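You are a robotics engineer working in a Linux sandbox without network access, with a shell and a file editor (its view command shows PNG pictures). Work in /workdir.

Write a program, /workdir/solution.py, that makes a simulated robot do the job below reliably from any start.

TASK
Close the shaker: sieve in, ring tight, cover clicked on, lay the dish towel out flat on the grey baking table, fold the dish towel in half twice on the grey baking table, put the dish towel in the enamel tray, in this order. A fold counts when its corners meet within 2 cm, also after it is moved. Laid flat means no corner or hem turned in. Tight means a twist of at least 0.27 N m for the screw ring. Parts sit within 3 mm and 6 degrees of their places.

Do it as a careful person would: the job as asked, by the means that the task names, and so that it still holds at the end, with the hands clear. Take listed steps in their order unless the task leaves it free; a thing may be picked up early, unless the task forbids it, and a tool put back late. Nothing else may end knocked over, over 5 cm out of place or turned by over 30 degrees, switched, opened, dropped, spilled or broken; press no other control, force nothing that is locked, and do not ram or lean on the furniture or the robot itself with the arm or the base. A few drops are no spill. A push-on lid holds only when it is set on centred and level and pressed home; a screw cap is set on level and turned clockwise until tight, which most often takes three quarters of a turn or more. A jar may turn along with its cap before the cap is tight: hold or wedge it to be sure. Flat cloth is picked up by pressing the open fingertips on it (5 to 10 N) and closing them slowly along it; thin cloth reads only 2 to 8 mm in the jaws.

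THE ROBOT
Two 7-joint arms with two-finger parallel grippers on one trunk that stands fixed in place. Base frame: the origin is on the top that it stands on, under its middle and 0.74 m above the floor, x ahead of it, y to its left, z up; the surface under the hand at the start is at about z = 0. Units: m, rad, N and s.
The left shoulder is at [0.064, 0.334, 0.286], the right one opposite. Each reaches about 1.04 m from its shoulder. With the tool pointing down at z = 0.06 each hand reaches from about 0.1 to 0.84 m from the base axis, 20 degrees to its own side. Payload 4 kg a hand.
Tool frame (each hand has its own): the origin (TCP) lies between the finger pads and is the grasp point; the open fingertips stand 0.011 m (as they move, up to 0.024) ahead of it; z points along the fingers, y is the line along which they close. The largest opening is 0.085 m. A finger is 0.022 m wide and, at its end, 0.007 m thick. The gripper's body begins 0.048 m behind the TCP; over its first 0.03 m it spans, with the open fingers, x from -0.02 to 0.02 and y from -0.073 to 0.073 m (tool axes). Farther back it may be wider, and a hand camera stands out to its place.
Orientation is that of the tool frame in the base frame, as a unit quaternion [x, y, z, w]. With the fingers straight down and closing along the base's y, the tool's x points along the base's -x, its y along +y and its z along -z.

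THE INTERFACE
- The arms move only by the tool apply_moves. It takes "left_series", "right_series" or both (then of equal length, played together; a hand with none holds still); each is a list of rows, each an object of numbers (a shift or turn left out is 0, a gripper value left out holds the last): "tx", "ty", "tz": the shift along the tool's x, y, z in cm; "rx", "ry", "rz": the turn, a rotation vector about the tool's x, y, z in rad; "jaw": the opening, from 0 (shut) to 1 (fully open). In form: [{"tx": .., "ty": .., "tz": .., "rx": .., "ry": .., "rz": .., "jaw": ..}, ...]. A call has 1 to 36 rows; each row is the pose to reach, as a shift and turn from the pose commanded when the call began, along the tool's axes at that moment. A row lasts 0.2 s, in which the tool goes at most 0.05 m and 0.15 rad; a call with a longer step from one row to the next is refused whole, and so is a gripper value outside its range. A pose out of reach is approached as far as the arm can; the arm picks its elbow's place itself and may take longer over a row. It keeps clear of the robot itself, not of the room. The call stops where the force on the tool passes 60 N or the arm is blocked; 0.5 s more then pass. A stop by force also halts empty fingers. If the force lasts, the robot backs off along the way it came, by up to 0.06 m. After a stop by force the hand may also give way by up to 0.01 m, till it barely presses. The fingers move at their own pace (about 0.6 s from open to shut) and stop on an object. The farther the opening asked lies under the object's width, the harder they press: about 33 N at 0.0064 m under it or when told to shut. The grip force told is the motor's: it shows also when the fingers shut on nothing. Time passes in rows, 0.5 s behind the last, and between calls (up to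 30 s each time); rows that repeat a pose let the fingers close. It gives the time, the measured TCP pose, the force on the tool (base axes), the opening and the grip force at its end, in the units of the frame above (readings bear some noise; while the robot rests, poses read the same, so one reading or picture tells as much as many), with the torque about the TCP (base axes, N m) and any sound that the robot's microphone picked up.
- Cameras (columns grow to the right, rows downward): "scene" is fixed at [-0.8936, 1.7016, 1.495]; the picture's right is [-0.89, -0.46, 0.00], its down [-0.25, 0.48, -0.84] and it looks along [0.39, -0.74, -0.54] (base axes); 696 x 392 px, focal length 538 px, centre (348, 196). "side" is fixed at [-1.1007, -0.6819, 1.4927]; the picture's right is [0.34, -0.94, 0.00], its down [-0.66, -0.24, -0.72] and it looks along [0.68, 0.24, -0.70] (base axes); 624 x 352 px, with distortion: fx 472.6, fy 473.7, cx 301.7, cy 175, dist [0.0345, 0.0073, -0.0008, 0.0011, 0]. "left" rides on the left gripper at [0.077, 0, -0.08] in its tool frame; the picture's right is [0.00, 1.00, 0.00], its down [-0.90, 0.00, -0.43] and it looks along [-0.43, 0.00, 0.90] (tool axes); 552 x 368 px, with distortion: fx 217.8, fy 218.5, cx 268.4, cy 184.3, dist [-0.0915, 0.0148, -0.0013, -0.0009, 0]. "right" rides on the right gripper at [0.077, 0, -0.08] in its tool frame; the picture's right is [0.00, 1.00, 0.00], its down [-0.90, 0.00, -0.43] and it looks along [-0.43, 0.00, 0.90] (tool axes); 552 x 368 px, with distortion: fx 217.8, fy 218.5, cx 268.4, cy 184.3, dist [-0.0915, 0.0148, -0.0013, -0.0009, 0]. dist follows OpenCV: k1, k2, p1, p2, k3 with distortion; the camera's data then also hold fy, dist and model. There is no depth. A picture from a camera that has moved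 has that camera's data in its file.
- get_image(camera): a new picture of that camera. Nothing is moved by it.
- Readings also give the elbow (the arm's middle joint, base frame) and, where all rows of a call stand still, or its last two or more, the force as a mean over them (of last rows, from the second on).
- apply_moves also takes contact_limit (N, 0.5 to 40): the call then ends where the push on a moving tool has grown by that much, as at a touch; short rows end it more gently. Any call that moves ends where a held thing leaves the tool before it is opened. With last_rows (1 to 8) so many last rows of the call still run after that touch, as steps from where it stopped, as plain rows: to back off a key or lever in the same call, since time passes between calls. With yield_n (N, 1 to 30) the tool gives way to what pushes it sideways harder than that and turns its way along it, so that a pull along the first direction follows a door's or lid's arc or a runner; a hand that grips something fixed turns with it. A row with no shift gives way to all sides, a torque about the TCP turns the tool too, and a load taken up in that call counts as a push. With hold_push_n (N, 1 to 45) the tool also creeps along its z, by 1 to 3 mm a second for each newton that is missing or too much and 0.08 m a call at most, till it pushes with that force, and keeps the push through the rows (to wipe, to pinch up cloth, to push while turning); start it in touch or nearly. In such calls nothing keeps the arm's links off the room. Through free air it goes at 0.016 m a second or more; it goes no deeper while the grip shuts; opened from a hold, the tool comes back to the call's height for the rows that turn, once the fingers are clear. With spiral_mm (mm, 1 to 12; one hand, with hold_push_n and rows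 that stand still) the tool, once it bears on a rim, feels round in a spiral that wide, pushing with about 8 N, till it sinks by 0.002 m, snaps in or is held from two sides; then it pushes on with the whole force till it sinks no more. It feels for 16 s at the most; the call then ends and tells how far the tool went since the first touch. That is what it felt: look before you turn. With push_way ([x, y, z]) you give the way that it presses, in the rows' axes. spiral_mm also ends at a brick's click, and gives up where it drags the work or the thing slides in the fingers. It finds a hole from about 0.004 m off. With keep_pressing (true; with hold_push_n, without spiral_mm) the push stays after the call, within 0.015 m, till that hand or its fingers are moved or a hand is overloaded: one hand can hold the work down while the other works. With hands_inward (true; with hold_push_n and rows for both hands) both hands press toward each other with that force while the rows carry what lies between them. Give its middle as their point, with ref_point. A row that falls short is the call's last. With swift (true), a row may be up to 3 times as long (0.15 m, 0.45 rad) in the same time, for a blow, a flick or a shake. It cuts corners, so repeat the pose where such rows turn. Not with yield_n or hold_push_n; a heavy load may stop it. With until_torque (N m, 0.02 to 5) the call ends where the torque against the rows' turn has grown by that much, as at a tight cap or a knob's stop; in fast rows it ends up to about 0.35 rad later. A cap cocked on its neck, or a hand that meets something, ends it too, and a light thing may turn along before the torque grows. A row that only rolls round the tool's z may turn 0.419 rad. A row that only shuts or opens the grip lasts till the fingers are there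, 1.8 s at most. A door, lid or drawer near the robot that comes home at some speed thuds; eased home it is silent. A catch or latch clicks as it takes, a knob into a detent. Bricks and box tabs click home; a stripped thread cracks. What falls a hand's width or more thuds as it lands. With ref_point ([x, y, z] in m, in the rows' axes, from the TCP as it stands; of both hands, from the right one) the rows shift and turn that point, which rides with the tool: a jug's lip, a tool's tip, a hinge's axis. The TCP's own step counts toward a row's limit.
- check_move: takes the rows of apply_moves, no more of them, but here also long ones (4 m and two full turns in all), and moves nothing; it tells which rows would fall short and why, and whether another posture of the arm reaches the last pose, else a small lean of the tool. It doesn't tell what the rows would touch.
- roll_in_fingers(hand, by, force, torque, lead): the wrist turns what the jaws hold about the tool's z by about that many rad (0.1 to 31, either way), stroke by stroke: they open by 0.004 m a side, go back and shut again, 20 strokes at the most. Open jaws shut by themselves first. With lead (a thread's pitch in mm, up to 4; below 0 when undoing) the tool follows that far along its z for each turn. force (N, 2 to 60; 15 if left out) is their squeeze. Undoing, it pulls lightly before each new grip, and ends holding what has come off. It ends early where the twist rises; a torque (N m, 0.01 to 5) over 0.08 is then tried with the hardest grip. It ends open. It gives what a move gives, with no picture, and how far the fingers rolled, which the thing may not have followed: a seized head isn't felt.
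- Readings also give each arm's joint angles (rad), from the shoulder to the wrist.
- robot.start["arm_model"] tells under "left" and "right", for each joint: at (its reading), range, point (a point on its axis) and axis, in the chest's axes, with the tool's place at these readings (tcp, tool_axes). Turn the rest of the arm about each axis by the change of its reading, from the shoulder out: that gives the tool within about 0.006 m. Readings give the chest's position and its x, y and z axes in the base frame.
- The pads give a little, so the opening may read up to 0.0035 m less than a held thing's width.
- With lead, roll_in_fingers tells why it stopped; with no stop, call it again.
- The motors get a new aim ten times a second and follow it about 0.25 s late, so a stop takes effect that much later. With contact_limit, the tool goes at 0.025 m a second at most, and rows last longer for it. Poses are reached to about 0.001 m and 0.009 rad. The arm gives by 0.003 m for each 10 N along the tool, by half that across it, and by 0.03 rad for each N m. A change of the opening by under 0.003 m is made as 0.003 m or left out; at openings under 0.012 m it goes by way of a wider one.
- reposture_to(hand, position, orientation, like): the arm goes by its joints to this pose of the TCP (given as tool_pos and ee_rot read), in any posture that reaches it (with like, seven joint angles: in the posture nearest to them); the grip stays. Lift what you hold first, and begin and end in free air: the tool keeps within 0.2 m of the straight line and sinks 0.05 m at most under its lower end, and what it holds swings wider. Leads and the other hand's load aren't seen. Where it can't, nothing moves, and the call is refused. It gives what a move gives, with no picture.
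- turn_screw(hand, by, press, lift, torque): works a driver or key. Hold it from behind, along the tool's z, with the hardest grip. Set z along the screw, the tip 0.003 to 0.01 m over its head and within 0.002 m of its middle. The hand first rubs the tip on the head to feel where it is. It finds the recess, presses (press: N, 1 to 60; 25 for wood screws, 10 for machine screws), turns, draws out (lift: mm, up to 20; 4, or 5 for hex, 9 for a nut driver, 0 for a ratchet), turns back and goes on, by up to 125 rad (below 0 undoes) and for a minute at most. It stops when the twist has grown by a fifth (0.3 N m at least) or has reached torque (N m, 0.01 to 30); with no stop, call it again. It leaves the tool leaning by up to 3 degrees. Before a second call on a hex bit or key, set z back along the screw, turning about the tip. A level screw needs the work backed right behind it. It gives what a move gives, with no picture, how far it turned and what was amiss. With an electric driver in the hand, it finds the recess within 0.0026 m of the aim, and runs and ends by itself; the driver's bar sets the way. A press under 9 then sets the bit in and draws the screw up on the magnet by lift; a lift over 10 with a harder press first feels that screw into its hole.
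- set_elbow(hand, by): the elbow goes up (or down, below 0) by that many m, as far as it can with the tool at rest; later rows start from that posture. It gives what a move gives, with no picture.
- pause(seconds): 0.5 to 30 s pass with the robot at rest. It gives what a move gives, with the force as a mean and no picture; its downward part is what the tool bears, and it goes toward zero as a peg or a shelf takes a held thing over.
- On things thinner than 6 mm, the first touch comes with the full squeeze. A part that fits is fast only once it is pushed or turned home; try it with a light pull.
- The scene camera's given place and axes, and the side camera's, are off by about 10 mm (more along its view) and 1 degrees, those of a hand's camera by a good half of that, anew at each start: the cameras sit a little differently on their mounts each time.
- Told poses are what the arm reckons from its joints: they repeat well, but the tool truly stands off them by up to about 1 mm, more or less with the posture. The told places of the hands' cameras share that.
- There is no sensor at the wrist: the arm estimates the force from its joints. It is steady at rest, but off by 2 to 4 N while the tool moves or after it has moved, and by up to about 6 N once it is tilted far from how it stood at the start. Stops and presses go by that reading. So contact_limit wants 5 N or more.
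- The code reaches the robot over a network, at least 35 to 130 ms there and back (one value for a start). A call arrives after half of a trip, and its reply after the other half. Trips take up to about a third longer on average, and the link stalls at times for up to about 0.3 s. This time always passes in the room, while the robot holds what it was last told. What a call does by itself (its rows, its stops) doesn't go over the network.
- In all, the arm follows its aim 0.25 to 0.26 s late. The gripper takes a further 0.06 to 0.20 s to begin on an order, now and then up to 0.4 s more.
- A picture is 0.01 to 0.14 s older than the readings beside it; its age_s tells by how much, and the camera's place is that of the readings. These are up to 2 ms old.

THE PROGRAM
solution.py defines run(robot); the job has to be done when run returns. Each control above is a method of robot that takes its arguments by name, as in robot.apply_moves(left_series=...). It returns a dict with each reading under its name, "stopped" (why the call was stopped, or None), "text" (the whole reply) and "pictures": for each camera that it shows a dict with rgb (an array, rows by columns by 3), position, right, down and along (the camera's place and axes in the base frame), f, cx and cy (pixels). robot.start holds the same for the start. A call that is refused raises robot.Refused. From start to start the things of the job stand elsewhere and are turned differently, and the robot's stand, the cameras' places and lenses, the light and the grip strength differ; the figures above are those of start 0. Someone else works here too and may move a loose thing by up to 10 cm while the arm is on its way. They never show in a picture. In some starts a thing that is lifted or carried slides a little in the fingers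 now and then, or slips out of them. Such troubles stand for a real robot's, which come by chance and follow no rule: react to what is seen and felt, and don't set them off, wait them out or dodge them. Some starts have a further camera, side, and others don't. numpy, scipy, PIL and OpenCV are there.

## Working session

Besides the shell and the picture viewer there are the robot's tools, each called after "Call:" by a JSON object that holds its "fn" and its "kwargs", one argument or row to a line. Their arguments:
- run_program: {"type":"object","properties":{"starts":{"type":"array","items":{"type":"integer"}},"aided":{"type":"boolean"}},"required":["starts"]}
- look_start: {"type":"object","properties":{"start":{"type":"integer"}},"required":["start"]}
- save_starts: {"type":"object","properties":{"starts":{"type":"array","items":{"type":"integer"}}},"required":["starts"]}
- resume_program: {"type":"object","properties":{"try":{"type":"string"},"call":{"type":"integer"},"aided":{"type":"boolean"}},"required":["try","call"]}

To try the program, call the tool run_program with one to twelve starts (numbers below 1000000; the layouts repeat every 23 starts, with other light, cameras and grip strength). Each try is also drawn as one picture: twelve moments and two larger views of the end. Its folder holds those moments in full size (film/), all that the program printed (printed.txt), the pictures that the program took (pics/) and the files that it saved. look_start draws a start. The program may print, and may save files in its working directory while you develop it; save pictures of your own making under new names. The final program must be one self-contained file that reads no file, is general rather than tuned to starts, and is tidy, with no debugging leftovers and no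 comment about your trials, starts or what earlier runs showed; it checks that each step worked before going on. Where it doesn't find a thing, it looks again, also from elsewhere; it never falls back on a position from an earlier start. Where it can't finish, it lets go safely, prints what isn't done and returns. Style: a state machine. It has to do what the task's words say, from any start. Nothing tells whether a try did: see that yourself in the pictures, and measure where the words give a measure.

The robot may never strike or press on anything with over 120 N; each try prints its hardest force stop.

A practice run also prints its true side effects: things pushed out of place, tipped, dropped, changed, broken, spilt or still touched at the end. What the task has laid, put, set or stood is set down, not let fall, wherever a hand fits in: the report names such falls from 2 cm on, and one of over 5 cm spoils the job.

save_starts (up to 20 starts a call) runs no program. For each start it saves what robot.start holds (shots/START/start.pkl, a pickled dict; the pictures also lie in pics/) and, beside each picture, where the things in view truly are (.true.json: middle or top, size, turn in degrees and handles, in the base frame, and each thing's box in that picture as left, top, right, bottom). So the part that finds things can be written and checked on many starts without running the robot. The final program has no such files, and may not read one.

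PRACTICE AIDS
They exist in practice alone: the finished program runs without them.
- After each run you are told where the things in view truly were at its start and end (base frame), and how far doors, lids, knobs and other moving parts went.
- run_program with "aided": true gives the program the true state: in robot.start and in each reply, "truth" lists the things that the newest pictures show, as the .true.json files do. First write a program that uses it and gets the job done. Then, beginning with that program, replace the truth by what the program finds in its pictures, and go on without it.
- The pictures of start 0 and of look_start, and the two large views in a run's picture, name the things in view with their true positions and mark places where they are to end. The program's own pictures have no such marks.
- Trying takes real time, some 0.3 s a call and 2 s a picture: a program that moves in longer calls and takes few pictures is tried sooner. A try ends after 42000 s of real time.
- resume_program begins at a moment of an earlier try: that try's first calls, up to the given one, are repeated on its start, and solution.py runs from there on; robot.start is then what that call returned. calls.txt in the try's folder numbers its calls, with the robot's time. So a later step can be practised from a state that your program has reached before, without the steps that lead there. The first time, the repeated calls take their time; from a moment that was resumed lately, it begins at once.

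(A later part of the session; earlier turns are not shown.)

```bash
cd /workdir; python3 dev/gather.py runs/127_*;  grep "GAPS\|STATE\|FAIL\|apply\||\|RECT\|STAG\|INSIDE" runs/127_start205/log.txt | cut -c1-170 | tail -n +10
```

```text
127_start205 3210 short y 2 10 lower-upper x 2 1
   shut    in [17, 15, 21, 23] dy [2, -1, -9, -3] F[0.3, 2.2, 9.3] w0.0125
   closed  in [16, 14, 20, 22] dy [4, 1, -9, -3] F[-1.3, 1.0, -1.3] w0.0036
   apex    z  [-10, 0, -2, -10] F[0.8, 3.3, 1.2] w0.0036
10 apply t=317.0(16) l [0.4554, 0.1233, 0.026] F[-3.3, -3.8, 10.5] w0.0129 g2 r [0.4567, -0.0771, 0.027] F[0.3, 2.2, 9.3] w0.0125 g1
GAPS shut (308 -99 13) (307 -95 12) (608 -101 1) (604 -100 3) 01:4 32:4 03:296 12:301 02:300 13:297 0.45
13 apply t=317.9(5) l [0.4543, 0.1249, 0.0274] F[-1.6, -3.4, -0.2] w0.0119 g0 r [0.4555, -0.0783, 0.0278] F[-0.3, 1.1, 0.7] w0.0119 g0
14 apply t=324.4(30) l [0.4553, 0.1234, 0.031] F[-1.7, -1.1, 2.0] w0.0033 g6 r [0.4566, -0.078, 0.0319] F[-1.3, 1.0, -1.3] w0.0036 g38
GAPS closed (307 -99 13) (306 -95 12) (609 -99 1) (605 -98 3) 01:4 32:4 03:298 12:303 02:302 13:299 0.46
17 apply t=329.5(21) l [0.5174, -0.2657, 0.1966] F[-1.7, -0.7, 2.4] w0.0033 g5 r [0.3172, -0.2478, 0.1984] F[0.8, 3.3, 1.2] w0.0036 g39
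GAPS apex (296 -261 27) (298 -261 19) (289 -275 17) (293 -278 27) 01:8 32:11 03:17 12:16 02:18 13:19 0.07
19 apply t=333.4(19) l [0.5431, -0.0216, 0.048] F[-2.4, -2.7, 1.5] w0.0033 g6 r [0.3405, -0.0169, 0.0496] F[1.5, -0.2, 2.3] w0.0036 g38
    | right hand out of reach, approached as far as the arm can: row 12 (row 12: joint 6 at its end (1 is at the shoulder); short by 0.013 m and 0.035 rad)
FAILED second fold a pose was out of reach
20 apply t=334.3(3) l [0.5423, -0.0216, 0.0896] F[-2.8, -5.1, 2.6] w0.0033 g5 r [0.3407, -0.015, 0.0712] F[1.7, 0.8, 0.8] w0.0036 g39
    | right hand out of reach, approached as far as the arm can: row 1 (row 1: joint 6 at its end (1 is at the shoulder); short by 0.019 m and 0.017 rad)
FAILED letting go a pose was out of reach
21 apply t=335.0(3) l [0.5424, -0.0215, 0.0899] F[-2.1, -4.5, 2.7] w0.0033 g5 r [0.3415, -0.0143, 0.0867] F[1.1, -0.2, 0.3] w0.0036 g38
    | right hand out of reach, approached as far as the arm can: row 1 (row 1: joint 6 at its end (1 is at the shoulder); short by 0.003 m and 0.017 rad)
FAILED letting go a pose was out of reach
22 apply t=335.8(2) l [0.5423, -0.0216, 0.0899] F[-2.1, -4.5, 2.7] w0.0033 g5 r [0.3415, -0.0144, 0.0903] F[1.9, 0.2, 0.5] w0.0036 g39
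23 apply t=336.5(2) l [0.5664, -0.0234, 0.0905] F[-8.0, -1.6, 2.7] w0.0033 g5 r [0.3506, -0.0135, 0.0909] F[5.4, 0.5, 0.5] w0.0036 g38
    | right hand out of reach, approached as far as the arm can: row 1 (row 1: joint 6 at its end (1 is at the shoulder); short by 0.022 m and 0.017 rad)
FAILED letting go a pose was out of reach
STATE inspect call 23 t 336.5
```

```bash
cd /workdir; ls; wc -l src/*.py; cat src/z_main.py
```

```text
__pycache__
dev
pics
runs
shots
solution.py
src
start0
v
   279 src/a_base.py
   160 src/b_view.py
   189 src/c_parts.py
   443 src/d_shaker.py
   270 src/e_sight.py
   573 src/f_towel.py
   207 src/z_main.py
  2121 total


# ---------------------------------------------------------------- the state machine

State = collections.namedtuple('State', 'action step visits on_failure')
TIME_LIMIT = 2200               # after so many seconds the towel is not laid out any more
TROUBLE = (Failed, ValueError, IndexError, cv2.error)   # the others come of a picture that lacks what was expected


class Job:
    """Each state does one thing and names the next. A failure leads, by way of free hands, to the state's fallback."""

    STEPS = ('sieve in', 'ring tight', 'cover clicked on', 'towel laid flat', 'first fold', 'second fold', 'towel in the tray')

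    def __init__(self, robot):
        self.arms = Arms(robot)
        self.eyes = Eyes(self.arms)
        self.shaker = Shaker(self.arms, self.eyes)
        self.spreading = self.folding = None
        self.outline = self.corners = self.hem = self.tray = None   # what was last seen
        self.flaws = None                                           # which corners could not be smoothed
        self.spreads = self.pulls = 0                               # since the towel was last folded
        self.visits = collections.Counter()
        self.states = {
            'look round': State(self.look_round, 0, 3, 'look round'),
            'sieve': State(self.sieve, 0, 7, 'sieve'),
            'ring': State(self.ring, 1, 7, 'ring'),
            'cover': State(self.cover, 2, 7, 'cover'),
            'turn to towel': State(self.turn_to_towel, 3, 3, 'turn to towel'),
            'untangle': State(self.untangle, 3, 20, 'inspect'),
            'inspect': State(self.inspect, 3, 120, 'untangle'),
            'spread': State(self.spread, 3, 32, 'inspect'),
            'inspect corners': State(self.inspect_corners, 3, 80, 'inspect'),
            'smooth': State(self.smooth, 3, 32, 'inspect'),
            'square up': State(self.square_up, 3, 32, 'inspect'),
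            'first fold': State(self.first_fold, 4, 12, 'inspect'),
            'inspect half': State(self.inspect_half, 4, 24, 'inspect'),
            'second fold': State(self.second_fold, 5, 16, 'inspect half'),
            'find tray': State(self.find_tray, 6, 16, 'find tray'),
            'inspect quarter': State(self.inspect_quarter, 5, 16, 'inspect'),
            'put away': State(self.put_away, 6, 10, 'find tray'),
            'inspect tray': State(self.inspect_tray, 6, 10, 'take out'),
            'take out': State(self.take_out, 3, 10, 'inspect'),
        }

    def run(self, name='look round'):
        while name != 'done':
            state = self.states[name]
            self.visits[name] += 1
            say('STATE', name, 'call', self.arms.calls, 't', self.arms.reading['time'])  # DEV
            if name in getattr(self, 'stop', ()) or self.arms.reading['time'] > getattr(self, 'until', 1e9) + 110 * (state.step > 3 and name != 'first fold'): return  # DEV
            too_late = state.step <= self.STEPS.index('towel laid flat') and self.arms.reading['time'] > TIME_LIMIT
            if too_late or self.visits[name] > state.visits:
                return print('Not done:', ', '.join(self.STEPS[state.step:]))
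            try:
                name = state.action()
            except TROUBLE as trouble:
                print(f"{name}, at {self.arms.reading['time']:.0f} s: {trouble}")
                say('FAILED', name, trouble)  # DEV
                self.free_hands()
                name = state.on_failure
        print('Done:', ', '.join(self.STEPS))

    def free_hands(self):
        for _ in range(3):
            try:
                return self.spreading.let_go() if self.spreading else self.shaker.recover()
            except Failed as trouble:
                print(f'letting go: {trouble}')
                say('FAILED letting go', trouble)  # DEV

    # -- the shaker

    def look_round(self):
        self.shaker.prepare()
        return 'sieve'

    def sieve(self):
        self.shaker.put_sieve_in()
        return 'ring'

    def ring(self):
        self.shaker.screw_ring_on()
        return 'cover'

    def cover(self):
        self.shaker.click_cover_on()
        ring = RING.solid(self.shaker.can + Z * RING.seat, Z)
        self.spreading, self.folding = (kind(self.arms, self.eyes, self.shaker.board, [ring]) for kind in (Spreading, Folding))
        return 'turn to towel'

    # -- laying the towel flat

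    def turn_to_towel(self):
        self.spreading.take_posture()
        return 'untangle'

    def untangle(self):
        self.flaws = None
        self.spreading.untangle(filter(self.spreading.clear, self.outline.tips()) if self.outline else ())
        return 'inspect'

    def inspect(self):
        self.outline = None
        self.outline = self.spreading.survey()
        self.corners = self.outline.rectangle(LONG, SHORT, 0.025, stretch=(0.06, 0.28))
        if self.corners is not None and self.spreading.in_place(self.corners):
            return 'inspect corners'
        self.hem = self.outline.long_hem(self.spreading.clear, self.spreading.last_held)
        return 'spread' if self.hem else 'untangle'

    def inspect_corners(self):
        """Corners are smoothed where they lie; spreading the towel anew turns up what is tucked under."""
        if self.flaws is None:
            return 'smooth'
        if not self.flaws.any():
            if abs(skew(self.corners)) > 0.003 + 0.001 * self.pulls:
                return 'square up'
            if self.outline.rectangle(LONG, SHORT, 0.017, stretch=(0.03, 0.16)) is not None:
                return 'first fold'
        missing = self.outline.bluntness(self.corners)
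        tips = [Tip(corner - out * gap, out, PI / 2) for corner, out, gap in zip(self.corners, outward(self.corners), missing)]
        lacks = missing + self.flaws
        self.hem = tips[:2] if lacks[:2].sum() < lacks[2:].sum() else tips[2:]
        return 'spread'

    def patience(self):
        """The longer the work takes, the more is let pass."""
        return 0.001 * max(0, self.spreads - 5)

    def spread(self):
        self.flaws, self.spreads = None, self.spreads + 1
        self.spreading.spread(self.hem, self.outline.centre)
        return 'inspect'

    def smooth(self):
        """The far right corner will end on top of the others, where nothing holds it down."""
        spots, most = list(zip(self.corners, outward(self.corners))), BLUNTEST + self.patience()
        missing, tallest = self.outline.bluntness(self.corners), (0.0065, 0.011, 0.011, 0.011)
        flaws = np.zeros(4, bool)
        for hem in ({'left': 1, 'right': 0}, {'left': 2, 'right': 3}):
            seen = self.spreading.smooth(*({h: values[i] for h, i in hem.items()} for values in (spots, missing, tallest)), most)
            for hand, index in hem.items():
                flaws[index] = seen[hand].lack > most or (index == 0 and seen[hand].height > most)
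        self.flaws = flaws
        return 'inspect'

    def square_up(self):
        self.pulls += 1
        self.spreading.square_up(self.corners)
        return 'inspect'

    # -- folding it and putting it away

    def first_fold(self):
        self.flaws, self.spreads, self.pulls = None, 0, 0
        self.folding.first_fold(self.outline, self.corners)
        return 'inspect half'

    def see_packet(self, long, short, height):
        for _ in range(2):
            self.outline = self.folding.survey(height)
            self.corners = self.outline.rectangle(long, short, 0.019)
            if self.corners is not None:
                return
        raise Failed('the corners do not meet')

    def inspect_half(self):
        self.see_packet(SHORT + 0.004, LONG / 2 - 0.01, 0.004)
        return 'second fold'

    def second_fold(self):
        self.folding.second_fold(self.outline, self.corners)
        return 'find tray'

    def find_tray(self):
        self.tray = self.folding.find_tray()
        return 'inspect quarter'

    def inspect_quarter(self):
        self.see_packet(LONG / 2, SHORT / 2, 0.008)
        gap = self.folding.corner_gap('left', self.corners, np.argmin(self.corners @ (1, 1, 0)))
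        if gap > 0.018:
            raise Failed(f'the corners lie {1000 * gap:.0f} mm apart')
        return 'put away'

    def put_away(self):
        self.folding.put_away(self.corners, self.tray)
        return 'inspect tray'

    def inspect_tray(self):
        self.outline, inside = self.folding.see_in_tray(self.tray)
        corners = self.outline.rectangle(LONG / 2, SHORT / 2, 0.028)
        if not inside or corners is None:
            raise Failed('the towel does not lie folded inside the tray')
        gap = self.folding.corner_gap('right', corners, np.argmin(corners @ self.tray.axes @ (1, 1, 0)))
        if gap > 0.018:
            raise Failed(f'the corners lie {1000 * gap:.0f} mm apart')
        return 'done'

    def take_out(self):
        self.spreading.untangle([Tip(self.outline.centre + Z * 0.005, X, 0)])
        return 'inspect'


def run(robot):
    Job(robot).run()
```

```bash
cd /workdir; cat src/f_towel.py
```

```text
# ---------------------------------------------------------------- handling the towel

THINNEST = 0.0013               # jaws that read less have only nipped the hem
FOUR_LAYERS = 0.0026            # the least that they read with the towel doubled twice
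BLUNTEST = 0.0095               # a corner that lacks more of a right angle is turned in


def touching(point, axes, width, clearance, out):
    """Where the TCP stands when the pads are just over a point near an edge of the cloth; `out` leads off the cloth.

    A pitched hand touches with one corner of each pad, which has to be on the cloth as well as the pad's middle.
    """
    raised = axes[:, 0] * np.clip(0.11 * axes[2, 0], -0.011, 0.011)
    share = np.clip(0.5 - 0.7 * unit(raised) @ out, 0, 1)
    return point + Z * clearance - axes[:, 2] * tip_ahead(width) + raised * (share, share, 1)


def holding(point, axes, width=None):
    """The pose in which the shut fingertips are at a point."""
    return to(point - axes[:, 2] * tip_ahead(0), axes, width)


def leaning(way, angle):
    """The turn that leans a hand's wrist toward a level direction."""
    return turned(np.cross(Z, way) * angle)


def trailing(depth, run):
    """Steps (along, up) that lay hanging cloth down such that its hem is drawn along from the first touch."""
    lying = np.array([length for length in (1e-4, 0.012, 0.03, 0.06, 0.1, 0.15, 0.2) if length < 0.7 * depth])
    pull, hanging = 0.4 * lying, depth - lying
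    drawn = (run - depth) * 0.8 * np.minimum(0.3 + lying / 0.02, 1)
    return [*zip(drawn + lying + pull * np.arcsinh(hanging / pull), np.hypot(hanging, pull) - pull), (run, 0.013)]


def outward(corners):
    """The ways in which the corners of a polygon point."""
    sides = unit(np.roll(corners, -1, axis=0) - corners)
    return unit(np.roll(sides, 1, axis=0) - sides)


def inward_ways(corners, index):
    """The ways from a rectangle's corner along its short side and along its long one."""
    sides = corners[[index - 1, (index + 1) % 4]] - corners[index]
    return unit(sides[np.argsort(norm(sides))])


def off_wall(position):
    """The nearest place in which a hand can turn freely."""
    return np.minimum(position, (0.6, 1, 1))


def off_shoulder(hand, point):
    """The turn that leans a hand far enough from its shoulder to reach down to a point close by it."""
    away = (point - SHOULDER[hand]) * [1, 1, 0]
    return leaning(unit(away), np.clip((0.29 - norm(away)) / 0.3, 0, 0.5))


def yaw_of(axes):
    return heading(axes[:, 1]) - PI / 2


def wrist_roll(hand, position, yaw):
    """About how far the last joint of a hand that points down is from the middle of its range."""
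    return wrapped(yaw - PI - heading(position - SHOULDER[hand]))


def pinch_axes(hand, point, way, turn=0.0):
    """A hand's axes for a pinch that closes along `way` as nearly as reach allows and can then make that turn."""
    offset, pitch = np.mgrid[-1.5:1.51:0.05, -0.6:0.61:0.025].reshape(2, -1)
    easy = heading(point - SHOULDER[hand]) + PI + 0.4 * SIDE[hand] - turn / 2
    yaw = easy + wrapped(heading(way) + PI / 2 + offset - easy, PI)
    wrist = norm((point - SHOULDER[hand])[:2] + 0.31 * (np.sin(pitch) * [np.cos(yaw), np.sin(yaw)]).T)
    centres, radii = hand_spheres(-Z * tip_ahead(0), np.eye(3), 0.04)
    wallward = -np.c_[np.cos(yaw) * np.cos(pitch), np.sin(yaw), np.cos(yaw) * np.sin(pitch)]
    body = point[0] + (wallward @ centres.T + radii - 0.07 * centres[:, 2])[:, -10:].max(axis=1)
    trouble = np.abs(wrist - np.clip(wrist, 0.275, 0.7)) + np.maximum(body + 0.016 - WALL_X, 0)
    best = np.argmin(offset ** 2 + pitch ** 2 + 100 * trouble)
    return down(yaw[best], pitch[best])


def corner_keys(spots):
    """Given a point and the way out at a corner for each hand: key poses by the fingertips' inset and height."""
    axes = {h: pinch_axes(h, *spots[h]) for h in spots}

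    def key(inset, height, lean=0.0, width=None):
        tilted = {h: leaning(out, lean) @ axes[h] for h, (_, out) in spots.items()}
        return {h: to(touching(point - out * inset, tilted[h], 0, height, out), tilted[h], width)
                for h, (point, out) in spots.items()}

    return key


class Towel:
    """What all work on the towel shares: looking at it, pinching it up and letting it go."""

    MIDDLE = vec(0.48, 0, 0)    # of the free part of the table in front of both arms
    SURVEY = {h: to((0.49, 0.18 * SIDE[h], 0.28), inward(h, 0), OPEN) for h in HANDS}
    ASIDE = {h: to((0.47, 0.45 * SIDE[h], 0.25), inward(h, 0.6), OPEN) for h in HANDS}

    def __init__(self, arms, eyes, board, red_things):
        self.arms, self.eyes, self.board = arms, eyes, board
        self.red_things = red_things    # outlines of what must not be taken for the towel

    def take_posture(self):
        self.arms.go({h: to(at_height(self.arms.place(h), 0.28), width=OPEN) for h in HANDS})
        for hand in sorted(HANDS, key=lambda h: SIDE[h] * self.arms.place(h)[1]):   # the one more in the way goes first
            self.arms.reposture(hand, *self.SURVEY[hand][:2])

    def approach(self, key):
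        """Move empty hands through free air; each wrist turns away from the wall, and the way that it can go."""
        arms, keys = self.arms, [{}, {}, {}]
        for hand, (goal, axes, width) in key.items():
            start, now = arms.place(hand), arms.axes(hand)
            turn = (wrist_roll(hand, goal, yaw_of(axes)) - wrist_roll(hand, start, yaw_of(now))
                    + heading(goal - SHOULDER[hand]) - heading(start - SHOULDER[hand]))
            if start[0] > 0.6:
                keys[0][hand] = to(off_wall(start))
            if abs(turn) > 2.8:
                keys[1][hand] = to(off_wall(at_height((start + goal) / 2, max(start[2], goal[2]))),
                                   down(yaw_of(now) + turn / 2), width)
            keys[2][hand] = to(off_wall(goal), axes, width)
        for part in keys + [key] * any(goal[0] > 0.6 for goal, _, _ in key.values()):
            if part:
                arms.leave(part)

    def outline(self, *hands, centre=MIDDLE, reach=(0.25, 0.38), height=0.002):
        outline = Outline(Plan([self.eyes.look(h) for h in hands], centre, reach, self.red_things, height))
        draw(self.arms, outline)  # DEV
        return outline

    def survey(self, height=0.002):
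        """Look down on the working area with both cameras; a flipped wrist or a drifted elbow is set right."""
        with contextlib.suppress(Failed):
            self.approach(self.SURVEY)
        for hand, (position, axes, _) in self.SURVEY.items():
            joints = self.arms.reading[hand + '_joint angles']
            if joints[5] < 0 or abs(joints[2]) > 1.1 or norm(self.arms.place(hand) - position) > 0.01:
                self.arms.reposture(hand, position, axes)
        return self.outline(*HANDS, height=height)

    def find(self):
        """Points of the towel, wherever it lies."""
        stations = [('right', (0.36, -0.22, 0.24), down(1.1 * PI)), *[(h, *self.SURVEY[h][:2]) for h in HANDS],
                    ('right', (0.42, -0.6, 0.28), down(0.8 * PI, 0.1)), ('left', (0.38, 0.3, 0.28), down(PI))]
        for hand, position, axes in stations:
            points = red_patch(self.eyes.look_from(hand, vec(*position), axes), self.red_things)
            if points is not None:
                return points
        raise Failed('the towel was not found')

    def clear(self, tip):
        """Whether the fingers have room round a tip."""
        return self.board.beyond(tip.place)[0] > 0.04 and tip.place[0] < WALL_X - 0.03

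    def tip(self, hand):
        """Where a shut hand's fingertips are."""
        return self.arms.place(hand) + self.arms.axes(hand)[:, 2] * tip_ahead(0)

    def holds(self, hand):
        return 0.0006 < self.arms.width(hand) < 0.02

    def check_hold(self, *hands):
        for hand in hands:
            if not self.holds(hand):
                raise Failed(f'the {hand} hand does not hold the towel')

    def pinch(self, spots, width, push=7, clearance=0.004, step=0.0, until=0.0):
        """Pinch the cloth up from the table; spots gives a point, the hand's axes and the way out for each hand.

        Where the outer finger stands beside the cloth, the hand tilts so that it is lower by `step`.
        The jaws close from `width` `until` that opening.
        """
        arms, widths = self.arms, [width] * 3 + list(np.arange(width - 0.01, max(until + 0.004, 0.012), -0.01)) + [until]

        def tilted(hand, opening):
            _, axes, out = spots[hand]
            return leaning(out, math.asin(step / (max(opening, 0.016) + 0.004))) @ axes

        def pose(hand, opening):
            shift = (tilted(hand, width) - tilted(hand, opening))[:, 2] * 0.02
            return goals[hand] + shift, tilted(hand, opening), opening

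        goals = {h: touching(spots[h][0], tilted(h, width), width, clearance, spots[h][2]) for h in spots}
        self.approach({h: to(goals[h] + Z * 0.06, tilted(h, width), width) for h in spots})
        arms.leave({h: to(goals[h]) for h in spots})
        rows = {h + '_series': arms.series(h, [pose(h, w) for w in widths]) for h in spots}
        arms.call('apply_moves', **rows, hold_push_n=push)
        snap(self.eyes, 'shut', list(spots))  # DEV

    def release(self, *hands, width=0.04):
        """Open these hands where they are and lift them off the cloth."""
        self.arms.leave({**{h: to(width=width) for h in hands}, 'rows': 2})
        self.arms.leave({h: to(self.arms.place(h) + Z * 0.06) for h in hands})

    def check_layers(self, thinnest, thickest):
        """Let go again unless the jaws' openings show the right number of layers; thinnest is given for each hand."""
        for hand, least in thinnest.items():
            width = self.arms.width(hand)
            if not least < width < thickest:
                self.release(*thinnest, width=0.05)
                raise Failed(f'the {hand} fingers did not get the right layers ({1000 * width:.1f} mm)')

    def let_go(self):
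        """Lay down in the working area what the hands still hold, and open them."""
        arms, held = self.arms, [h for h in HANDS if self.holds(h)]
        arms.leave({h: to(at_height(arms.place(h), max(arms.place(h)[2], 0.09)), None, 0 if h in held else 0.04) for h in HANDS})
        if len(held) == 1:
            self.approach({OTHER[held[0]]: self.ASIDE[OTHER[held[0]]]})
            arms.travel(held[0], vec(0.47, 0.28 * SIDE[held[0]], 0.12), inward(held[0], 0))
        if held:
            shift = X * (0.47 - np.mean([arms.place(h)[0] for h in held]))
            arms.leave({h: to(at_height(arms.place(h) + shift, 0.09)) for h in held})
            arms.leave({h: to(at_height(arms.place(h), 0.04)) for h in held})
            self.release(*held)


class Spreading(Towel):
    """Untangles the towel and lays it out flat, with its long sides across in front of the robot."""

    NEAR, FAR = 0.28, 0.7       # between which the towel is laid
    last_held = ()              # where the fingers let it go; the same grip again would keep the same pleats

    def pinch_tips(self, tips, turns, inset=0.012, width=0.046):
        """Pinch up tips of the towel, such that the hands can make these turns afterwards."""
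        points = {h: tip.place - tip.out * inset for h, tip in tips.items()}
        self.pinch({h: (points[h], pinch_axes(h, points[h], tip.out, turns[h]), tip.out) for h, tip in tips.items()},
                   width, step=0.0012)
        self.arms.leave({h: to(self.arms.place(h) + Z * 0.025) for h in tips})

    def take(self, hand, tip):
        """Grip the towel at a tip, or farther in if the hand stays empty."""
        for inset, width in ((0.011, 0.042), (0.022, 0.07)):
            self.pinch_tips({hand: tip}, {hand: 0}, inset, width)
            if THINNEST < self.arms.width(hand) < 0.012:
                return
            self.release(hand)
        raise Failed('the towel could not be pinched up')

    def take_first(self):
        """Grip the towel by the tip that sticks out farthest; tells with which hand."""
        points = self.find()
        centre = np.median(points, axis=0)
        hand = 'left' if centre[1] > 0.05 else 'right'
        end = points[np.argmax(norm(points - centre) - 2 * np.maximum(0.2 - points[:, 0], 0))]
        axes = pinch_axes(hand, end, np.cross(Z, end - SHOULDER[hand]))
        self.approach({hand: holding(at_height(end, 0.13), axes, OPEN), OTHER[hand]: self.ASIDE[OTHER[hand]]})
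        outline = self.outline(hand, centre=end, reach=(0.2, 0.2))
        tips = [tip for tip in outline.tips() if norm(tip.place - end) < 0.07 and self.clear(tip)]
        if not tips:
            raise Failed('the towel shows no tip')
        tip = max(tips, key=lambda tip: norm(tip.place - centre) - 0.1 * tip.angle)
        say('first', hand, end, tip.place, tip.out, tip.angle)  # DEV
        self.take(hand, tip)
        return hand

    def drag(self, hand):
        """Let the towel hang from one hand and draw it out across the table; gives its outline."""
        arms, other = self.arms, OTHER[hand]

        def pose(y, z, pitch):
            return {hand: to((0.47, SIDE[hand] * y, z), inward(hand, pitch), 0)}

        self.approach({other: self.ASIDE[other]})
        arms.go({hand: to(off_wall(at_height(arms.place(hand), 0.15)), width=0)})
        self.approach(pose(0.1, 0.27, 0.2))
        arms.go(pose(0.05, 0.48, 1.1), pose(-0.2, 0.61, 1.42), pose(-0.28, 0.61, 1.42), soft=3)
        snap(self.eyes, 'hang', [other])  # DEV
        arms.go(pose(-0.17, 0.55, 1.35), pose(0.1, 0.29, 1.0), {**pose(0.34, 0.06, 0.6), other: self.SURVEY[other]},
                pose(0.4, 0.04, 0.6), soft=3)
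        self.check_hold(hand)
        return self.outline(other)

    def untangle(self, tips=()):
        """Hand over hand until two opposite corners are held, then lay the towel out by them."""
        arms, tip = self.arms, min(tips, key=lambda tip: tip.angle, default=None)
        if tip is None:
            hand = self.take_first()
        else:
            hand = 'left' if tip.place[1] > 0 else 'right'
            self.approach({OTHER[hand]: self.ASIDE[OTHER[hand]]})
            self.take(hand, tip)
        for least in (0.55, 0.44, 0.44, 0):
            tips, other = self.drag(hand).tips(), OTHER[hand]
            if not tips:
                raise Failed("the towel's tail is not in view")
            tail = max(tips, key=lambda tip: norm(tip.place - arms.place(hand)))
            length = norm((tail.place - arms.place(hand))[:2])
            say('tail', tail.place, tail.angle, 'length', length)  # DEV
            self.take(other, tail)
            if length > least:
                return self.lay_out({h: inward(h, 0) for h in HANDS}, 1, 0.28, 0.28)
            self.release(hand)
            hand = other

    def spread(self, ends, centre):
        """Lift the towel by the ends of a long hem and lay it out with the other side up."""
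        tips = dict(zip(HANDS, sorted(ends, key=lambda end: -end.place[1])))
< truncated lines 301-335 >
...].mean()) < 0.06
                and self.NEAR < corners[:, 0].min() and corners[:, 0].max() < self.FAR - 0.007)

    def square_up(self, corners):
        """Take the skew out of the weave: press on the ends of the shorter diagonal and draw them apart."""
        arms, (left, right) = self.arms, corners[[1, 3] if skew(corners) > 0 else [2, 0]]
        key = corner_keys({'left': (left, unit(left - right)), 'right': (right, unit(right - left))})
        pulls = np.clip(np.arange(-3, 8) / 5, 0, 1) * (0.0032 + 0.36 * abs(skew(corners)))
        self.approach(key(0.05, 0.05, width=0))
        arms.leave(key(0.05, 0.003))
        arms.call('apply_moves', hold_push_n=14, **{h + '_series': arms.series(h, [key(0.05 - pull, 0.003)[h] for pull in pulls]) for h in HANDS})
        arms.leave({h: to(arms.place(h) + Z * 0.05) for h in HANDS})

    def size_up(self, spots):
        """Look at corners from over the towel and from straight above: a tip that stands up shifts between the views."""
        key, sights = corner_keys(spots), {h: [] for h in spots}
        for move, inset in ((self.approach, 0.125), (self.arms.leave, 0.008)):
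            move(key(inset, 0.04, width=0.06))
            for hand, (corner, out) in spots.items():
                view = self.eyes.look(hand)
                reach, blunt = nose(*cloth_near(view, corner, out, self.red_things))
                sights[hand].append((reach, blunt, (corner + out * reach - view.place) @ out / view.place[2]))
        found = {}
        for hand, (corner, out) in spots.items():
            (reach, own_reach), (_, blunt), slants = np.transpose(sights[hand])
            height = (reach - own_reach) / (slants[0] - slants[1])
            found[hand] = Corner(corner + out * own_reach, height, blunt, max(blunt, -own_reach - 0.004))
            say('CORNER', hand, mm(corner[:2]), 'reach', mm([reach, own_reach]), 'lack', round(blunt * 1000, 1), 'height', mm(height), 'true', nearest_corner(self.arms, corner, out))  # DEV
        return found

    def bend_back(self, corners, outs):
        """Grip standing tips clear of the table and bend them the other way by peeling them back.

        A tip that is gripped double would be creased anew, and is let go instead.
        """
        arms, slight = self.arms, {h: corner.blunt < BLUNTEST for h, corner in corners.items()}
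        spots = {h: (c.tip - outs[h] * np.clip(c.height, 0.004, 0.005 if slight[h] else 0.02), outs[h]) for h, c in corners.items()}
        key = corner_keys(spots)
        arms.leave(key(0, 0.003, width=0.055))
        arms.leave({**key(0, 0.003, width=0), 'rows': 3})
        held = [h for h in spots if self.holds(h) and arms.width(h) < (0.00155 if slight[h] else 0.00175)]
        say('BEND', {h: arms.width(h) for h in spots})  # DEV
        if held:
            key = corner_keys({h: spots[h] for h in held})
            with contextlib.suppress(Parted):
                arms.go(key(0.005, 0.02), key(0.04, 0.04, 0.15), key(0.075, 0.02, 0.3), key(0.08, 0.005, 0.3), {'rows': 2},
                        key(0.05, 0.035), key(0.004, 0.014), step=0.02)
        self.release(*spots, width=0.035)

    def wipe(self, hand, spot, missing):
        """Wipe a corner outward, which opens it if it lies turned over on top, and press it down."""
        key, start = corner_keys({hand: spot}), 0.045 + 2 * min(missing, 0.06)
        say('WIPE', hand)  # DEV
        self.approach(key(start, 0.05, width=0))
        for step in (key(start, 0.0045), {**key(0.008, 0.004), 'rows': 6}, {**key(0.008, -0.001), 'rows': 2}, key(0.008, 0.05)):
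            self.arms.leave(step)

    def smooth(self, spots, missing, tallest, most):
        """Work on two corners, one for each hand, while they stand too tall or lack more than `most`, and get better."""
        seen, flaw, wiped = {}, dict.fromkeys(spots, 1.0), set()
        to_wipe = {h: missing[h] for h in spots if missing[h] > 0.025}
        while spots:
            for hand, lack in to_wipe.items():
                self.wipe(hand, spots[hand], lack)
                wiped.add(hand)
            seen.update(self.size_up(spots))
            flawed = {h: seen[h] for h in spots if seen[h].lack > most or seen[h].height > tallest[h]}
            before, flaw = flaw, {h: c.lack + c.height for h, c in flawed.items()}
            to_bend = {h: c for h, c in flawed.items()
                       if c.lack < 0.03 and (c.blunt > most or c.height > 0.005) and flaw[h] < before[h] - 0.003}
            to_wipe = {h: c.lack for h, c in flawed.items()
                       if h not in {*to_bend, *wiped} and c.lack > most and (c.blunt < most or c.height > 0.004)}
            if to_bend:
                self.bend_back(to_bend, {h: spots[h][1] for h in to_bend})
            spots = {h: spots[h] for h in {**to_bend, **to_wipe}}
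        return seen


class Folding(Towel):
    """Folds the towel by lifting it along a middle line and laying it down again, and draws it into the tray."""

    OVER_TRAY = [to(position, down(yaw * PI), OPEN)
                 for position, yaw in (((0.2, -0.63, 0.31), 0.8), ((0.36, -0.6, 0.33), 1), ((0.2, -0.74, 0.3), 0.6))]
    until, wide, end, leans, lowest = 0.013, 0.052, vec(0.44, -0.03, 0), (0.45, 1.25), 0.041
    pale = None                 # whether the hems that end up on top show a pale stripe

    def grip_line(self, ends, insets, axes, width, clearance, until):
        """Pinch the towel up across a line, near both its ends; from the opening `until` on, the jaws shut in the air."""
        arms, outs = self.arms, {h: unit(ends[h] - ends[OTHER[h]]) for h in HANDS}
        spots = {h: (ends[h] - outs[h] * inset, axes[h], outs[h]) for h, inset in zip(HANDS, insets)}
        say('LINE', mm(ends['left']), mm(ends['right']))  # DEV
        self.pinch(spots, width, 10, clearance, until=until)
        clear_of_cloth = {h: to(arms.place(h) + Z * 0.0055) for h in HANDS}
        with contextlib.suppress(Parted):
            arms.go(clear_of_cloth)     # this mostly takes the push off
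        arms.leave(clear_of_cloth, {**{h: to(width=0) for h in HANDS}, 'rows': 4})
        snap(self.eyes, 'closed')  # DEV
        again = {h: spots[h] for h in HANDS if arms.width(h) < THINNEST}
        if again:
            say('AGAIN', list(again))  # DEV
            self.release(*again)
            self.pinch(again, 0.04, 10, clearance)
        self.check_layers(dict.fromkeys(HANDS, THINNEST), 0.009)

    def centred(self, ends, axes, width):
        """The ends of the upper layer's middle line, from close by.

        At the crease it lies halfway between the edges. At the hems, where the lower layer may stick out, a stripe shows it.
        """
        along = unit(ends['left'] - ends['right'])
        across = np.cross(Z, along)
        self.approach({h: to(ends[h] - along * SIDE[h] * 0.017 + Z * 0.09, axes, width) for h in HANDS})
        (middle, stripe), (other_middle, other_stripe) = (
            Plan([self.eyes.look(h)], ends[h], (0.22, 0.1), self.red_things, 0.004).section(ends[h], across, -along * SIDE[h]) for h in HANDS)
        say('CENTRED', mm(list(ends.values())), np.round(vec(middle, stripe, other_middle, other_stripe) * 1000, 1))  # DEV
        return {'left': ends['left'] + across * middle, 'right': ends['right'] + across * (other_stripe + middle - stripe)}

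    def fold(self, axes, depth, drag, end, turn, way, leans, lowest):
        """Lift the gripped line, turn it, and lay the towel down along `way`, dragging it, till the line is at `end`.

        The hands lean ahead by the first of `leans` as the hems touch down, and by the second in the end.
        """
        arms, run = self.arms, depth + drag
        held = {h: self.tip(h) for h in HANDS}
        middle, start = sum(held.values()) / 2, end - way * run

        def both(place, z, lean, turn=turn):
            spin = turned(Z * turn)
            return {h: holding(at_height(place + spin @ (held[h] - middle), z), leaning(way, lean) @ spin @ axes[h], 0) for h in HANDS}

        shares = np.linspace(0, 1, 2 + int(abs(turn) / 0.4))
        arms.go(both(middle, depth * 0.8, 0, 0),
                *[both(middle + (start - middle) * u, depth + 0.028, leans[0] * u, turn * u) for u in shares], soft=3)
        self.check_hold(*HANDS)
        snap(self.eyes, 'apex', ['right'])  # DEV
        arms.go(*[both(start + way * along, max(up, lowest), np.interp(along / run, (0.3, 0.95), leans))
                  for along, up in trailing(depth, run - 0.015) + [(run, 0)]], soft=3)
        self.check_hold(*HANDS)
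        snap(self.eyes, 'landed', ['right'])  # DEV
        arms.leave({**{h: to(arms.place(h) + Z * 0.004, width=0.025) for h in HANDS}, 'rows': 2})
        arms.leave({h: to(arms.place(h) - arms.axes(h)[:, 2] * 0.04) for h in HANDS},
                   {h: holding(self.tip(h) + way * 0.05 + Z * 0.07, leaning(way, 0.3 - leans[1]) @ arms.axes(h)) for h in HANDS})

    def first_fold(self, outline, corners):
        """The short hems come together; the crease ends up on the left.

        The halves hang askew, one way or the other by which side is up; jaws that close aslant make up for it.
        """
        ends = {'left': outline.middle(*corners[:2]), 'right': outline.middle(*corners[2:])}
        back, far = unit(ends['right'] - ends['left']), ends['left'][0]
        off_the_wall = {'left': np.interp(far, (0.675, 0.7), (0.425, 0.6)), 'right': np.interp(far, (0.675, 0.7), (0.275, 0.55))}
        self.pale = outline.pale_hems(corners)
        aslant = turned(Z * (0.165 if self.pale[0] == self.pale[1] else -0.11))
        say('PALE', self.pale)  # DEV
        axes = {h: leaning(back, off_the_wall[h]) @ down(heading(back)) for h in HANDS}
        self.grip_line(ends, (0.017, 0.017), {h: aslant @ axes[h] for h in HANDS}, 0.046, 0.003, 0)
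        self.fold(axes, LONG / 2 - 0.012, 0.1, vec(0.46, 0.13, 0), -heading(-back), Y, (0.12, 0.6), 0.013)

    def second_fold(self, outline, corners):
        """The long hems come together; the four corners end up on the right, toward the robot."""
        ends = dict(zip(HANDS, sorted((outline.middle(*corners[:2]), outline.middle(*corners[2:])), key=lambda end: -end[1])))
        yaw, way = heading(ends['right'] - ends['left']), unit(vec(0.1, 1, 0))
        ends = self.centred(ends, down(yaw), self.wide)
        axes = dict.fromkeys(HANDS, down(yaw))
        self.grip_line(ends, (0.017, 0.025), axes, self.wide, 0.006, self.until)
        self.fold(axes, SHORT / 2 + 0.006 - self.wide / 2, 0.09, self.end, wrapped(heading(way) + PI / 2 - yaw), way, self.leans, self.lowest)

    def corner_gap(self, hand, corners, index):
        """How far apart the towel's own corners lie at this corner of the twice folded towel, as seen from close above."""
        corner, out, ways = corners[index], outward(corners)[index], inward_ways(corners, index)
        axes = off_shoulder(hand, corner - out * 0.077) @ down(heading(out) + PI)
        before = to(self.arms.place(hand), self.arms.axes(hand))
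        self.approach({hand: to(corner + Z * 0.144 - axes @ (0.077, 0, -0.08), axes, OPEN)})
        view = self.eyes.look(hand)
        self.approach({hand: before})
        tips = np.array([top_corner(view, corner + (ways.sum(axis=0) + Z) * 0.008, ways, self.pale),
                         *outer_corners(view, corner + Z * 0.004, out, self.red_things)])[:, :2]
        say('STAGGER', hand, mm(norm(tips[:, None] - tips).max()), mm(tips), mm(corner), np.round(ways, 3).tolist())  # DEV
        return norm(tips[:, None] - tips).max()

    def feel_top(self, hand, point, axes, inside):
        """The height of the cloth under the shut fingertips; they come from inside, so that they turn no tip over."""
        arms = self.arms
        self.approach({hand: holding(point + inside * 0.025 + Z * 0.04, axes, 0)})
        arms.leave({hand: holding(point + inside * 0.008 + Z * 0.01, axes)}, {hand: holding(point + Z * 0.007, axes)})
        arms.call('apply_moves', **{hand + '_series': [{}] * 4}, hold_push_n=6)
        top = self.tip(hand)
        arms.leave({hand: to(arms.place(hand) + Z * 0.035)})
        return top

    def find_tray(self):
        views = []
        for station in self.OVER_TRAY:
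            self.approach({**self.SURVEY, 'right': station})
            views.append(self.eyes.look('right'))
            try:
                return Tray(views)
            except Failed:
                pass
        raise Failed('the tray was not found')

    @staticmethod
    def tow_path(tip, back, tray):
        """The way for the towing fingers, from a curve for the point 0.2 m behind them that the towel turns about."""
        trail = tray.axes @ turned(Z * np.interp(heading(tray.axes[:, 0]), (-0.2, 0), (0.86, 0.75)))[:, 0]
        first, last = at_height(tip + back * 0.225, 0), tray.centre - tray.axes @ (0.062, 0.06, 0) + trail * 0.2
        knots = np.array([first, (0.44, -0.33, 0), last + trail * 0.16, last])
        curve = CubicHermiteSpline((0, 1), knots[::3], 3 * np.diff(knots, axis=0)[::2])
        shares = np.linspace(0.12, 1, 10)
        return curve(shares) + 0.2 * unit(curve(shares, 1)), unit(curve(shares, 1))

    def put_away(self, corners, tray):
        """Grip the four corners, so that they cannot part, and tow the towel over the table into the tray."""
        arms, index = self.arms, np.argmin(corners @ (1, 1, 0))
        out, (across, along) = outward(corners)[index], inward_ways(corners, index)
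        axes = down(heading(across))
        self.pinch({'right': (corners[index] + along * 0.02 + across * 0.024, axes, -along)}, 0.056, 8, 0.008, step=0.0044)
        self.check_layers({'right': FOUR_LAYERS}, 0.018)
        keys = [holding(at_height(self.tip('right') + out * 0.015, 0.021), axes, 0)]
        points, ways = self.tow_path(self.tip('right') + out * 0.025, -out, tray)
        for point, way in zip(points, ways):
            height = min(np.interp(tray.beyond(point), (0.03, 0.16), (0.09, 0.022)), 0.04 + 0.7 * norm(point - points[-1]))
            spin = turned(Z * (heading(way) - heading(out)))
            keys.append(holding(at_height(point, height), off_shoulder('right', point) @ spin @ axes))
        arms.move('right', *keys, to(keys[-1][0] - Z * 0.024), soft=3)
        self.check_hold('right')
        snap(self.eyes, 'towed', ['right'])  # DEV
        self.release('right', width=0.03)

    def see_in_tray(self, tray):
        """The towel's outline in the tray, and whether all of it lies inside the rim."""
        self.approach({'right': self.OVER_TRAY[0]})
        view = self.eyes.look('right')
        with contextlib.suppress(Failed):
            tray = Tray([view])
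        over_rim, lying = (Outline(Plan([view], tray.centre, (0.26, 0.26), height=height)) for height in (Tray.RIM, 0.012))
        draw(self.arms, lying)  # DEV
        say('INSIDE', tray.beyond(over_rim.points).max())  # DEV
        return lying, tray.beyond(over_rim.points).max() < 0.012
```

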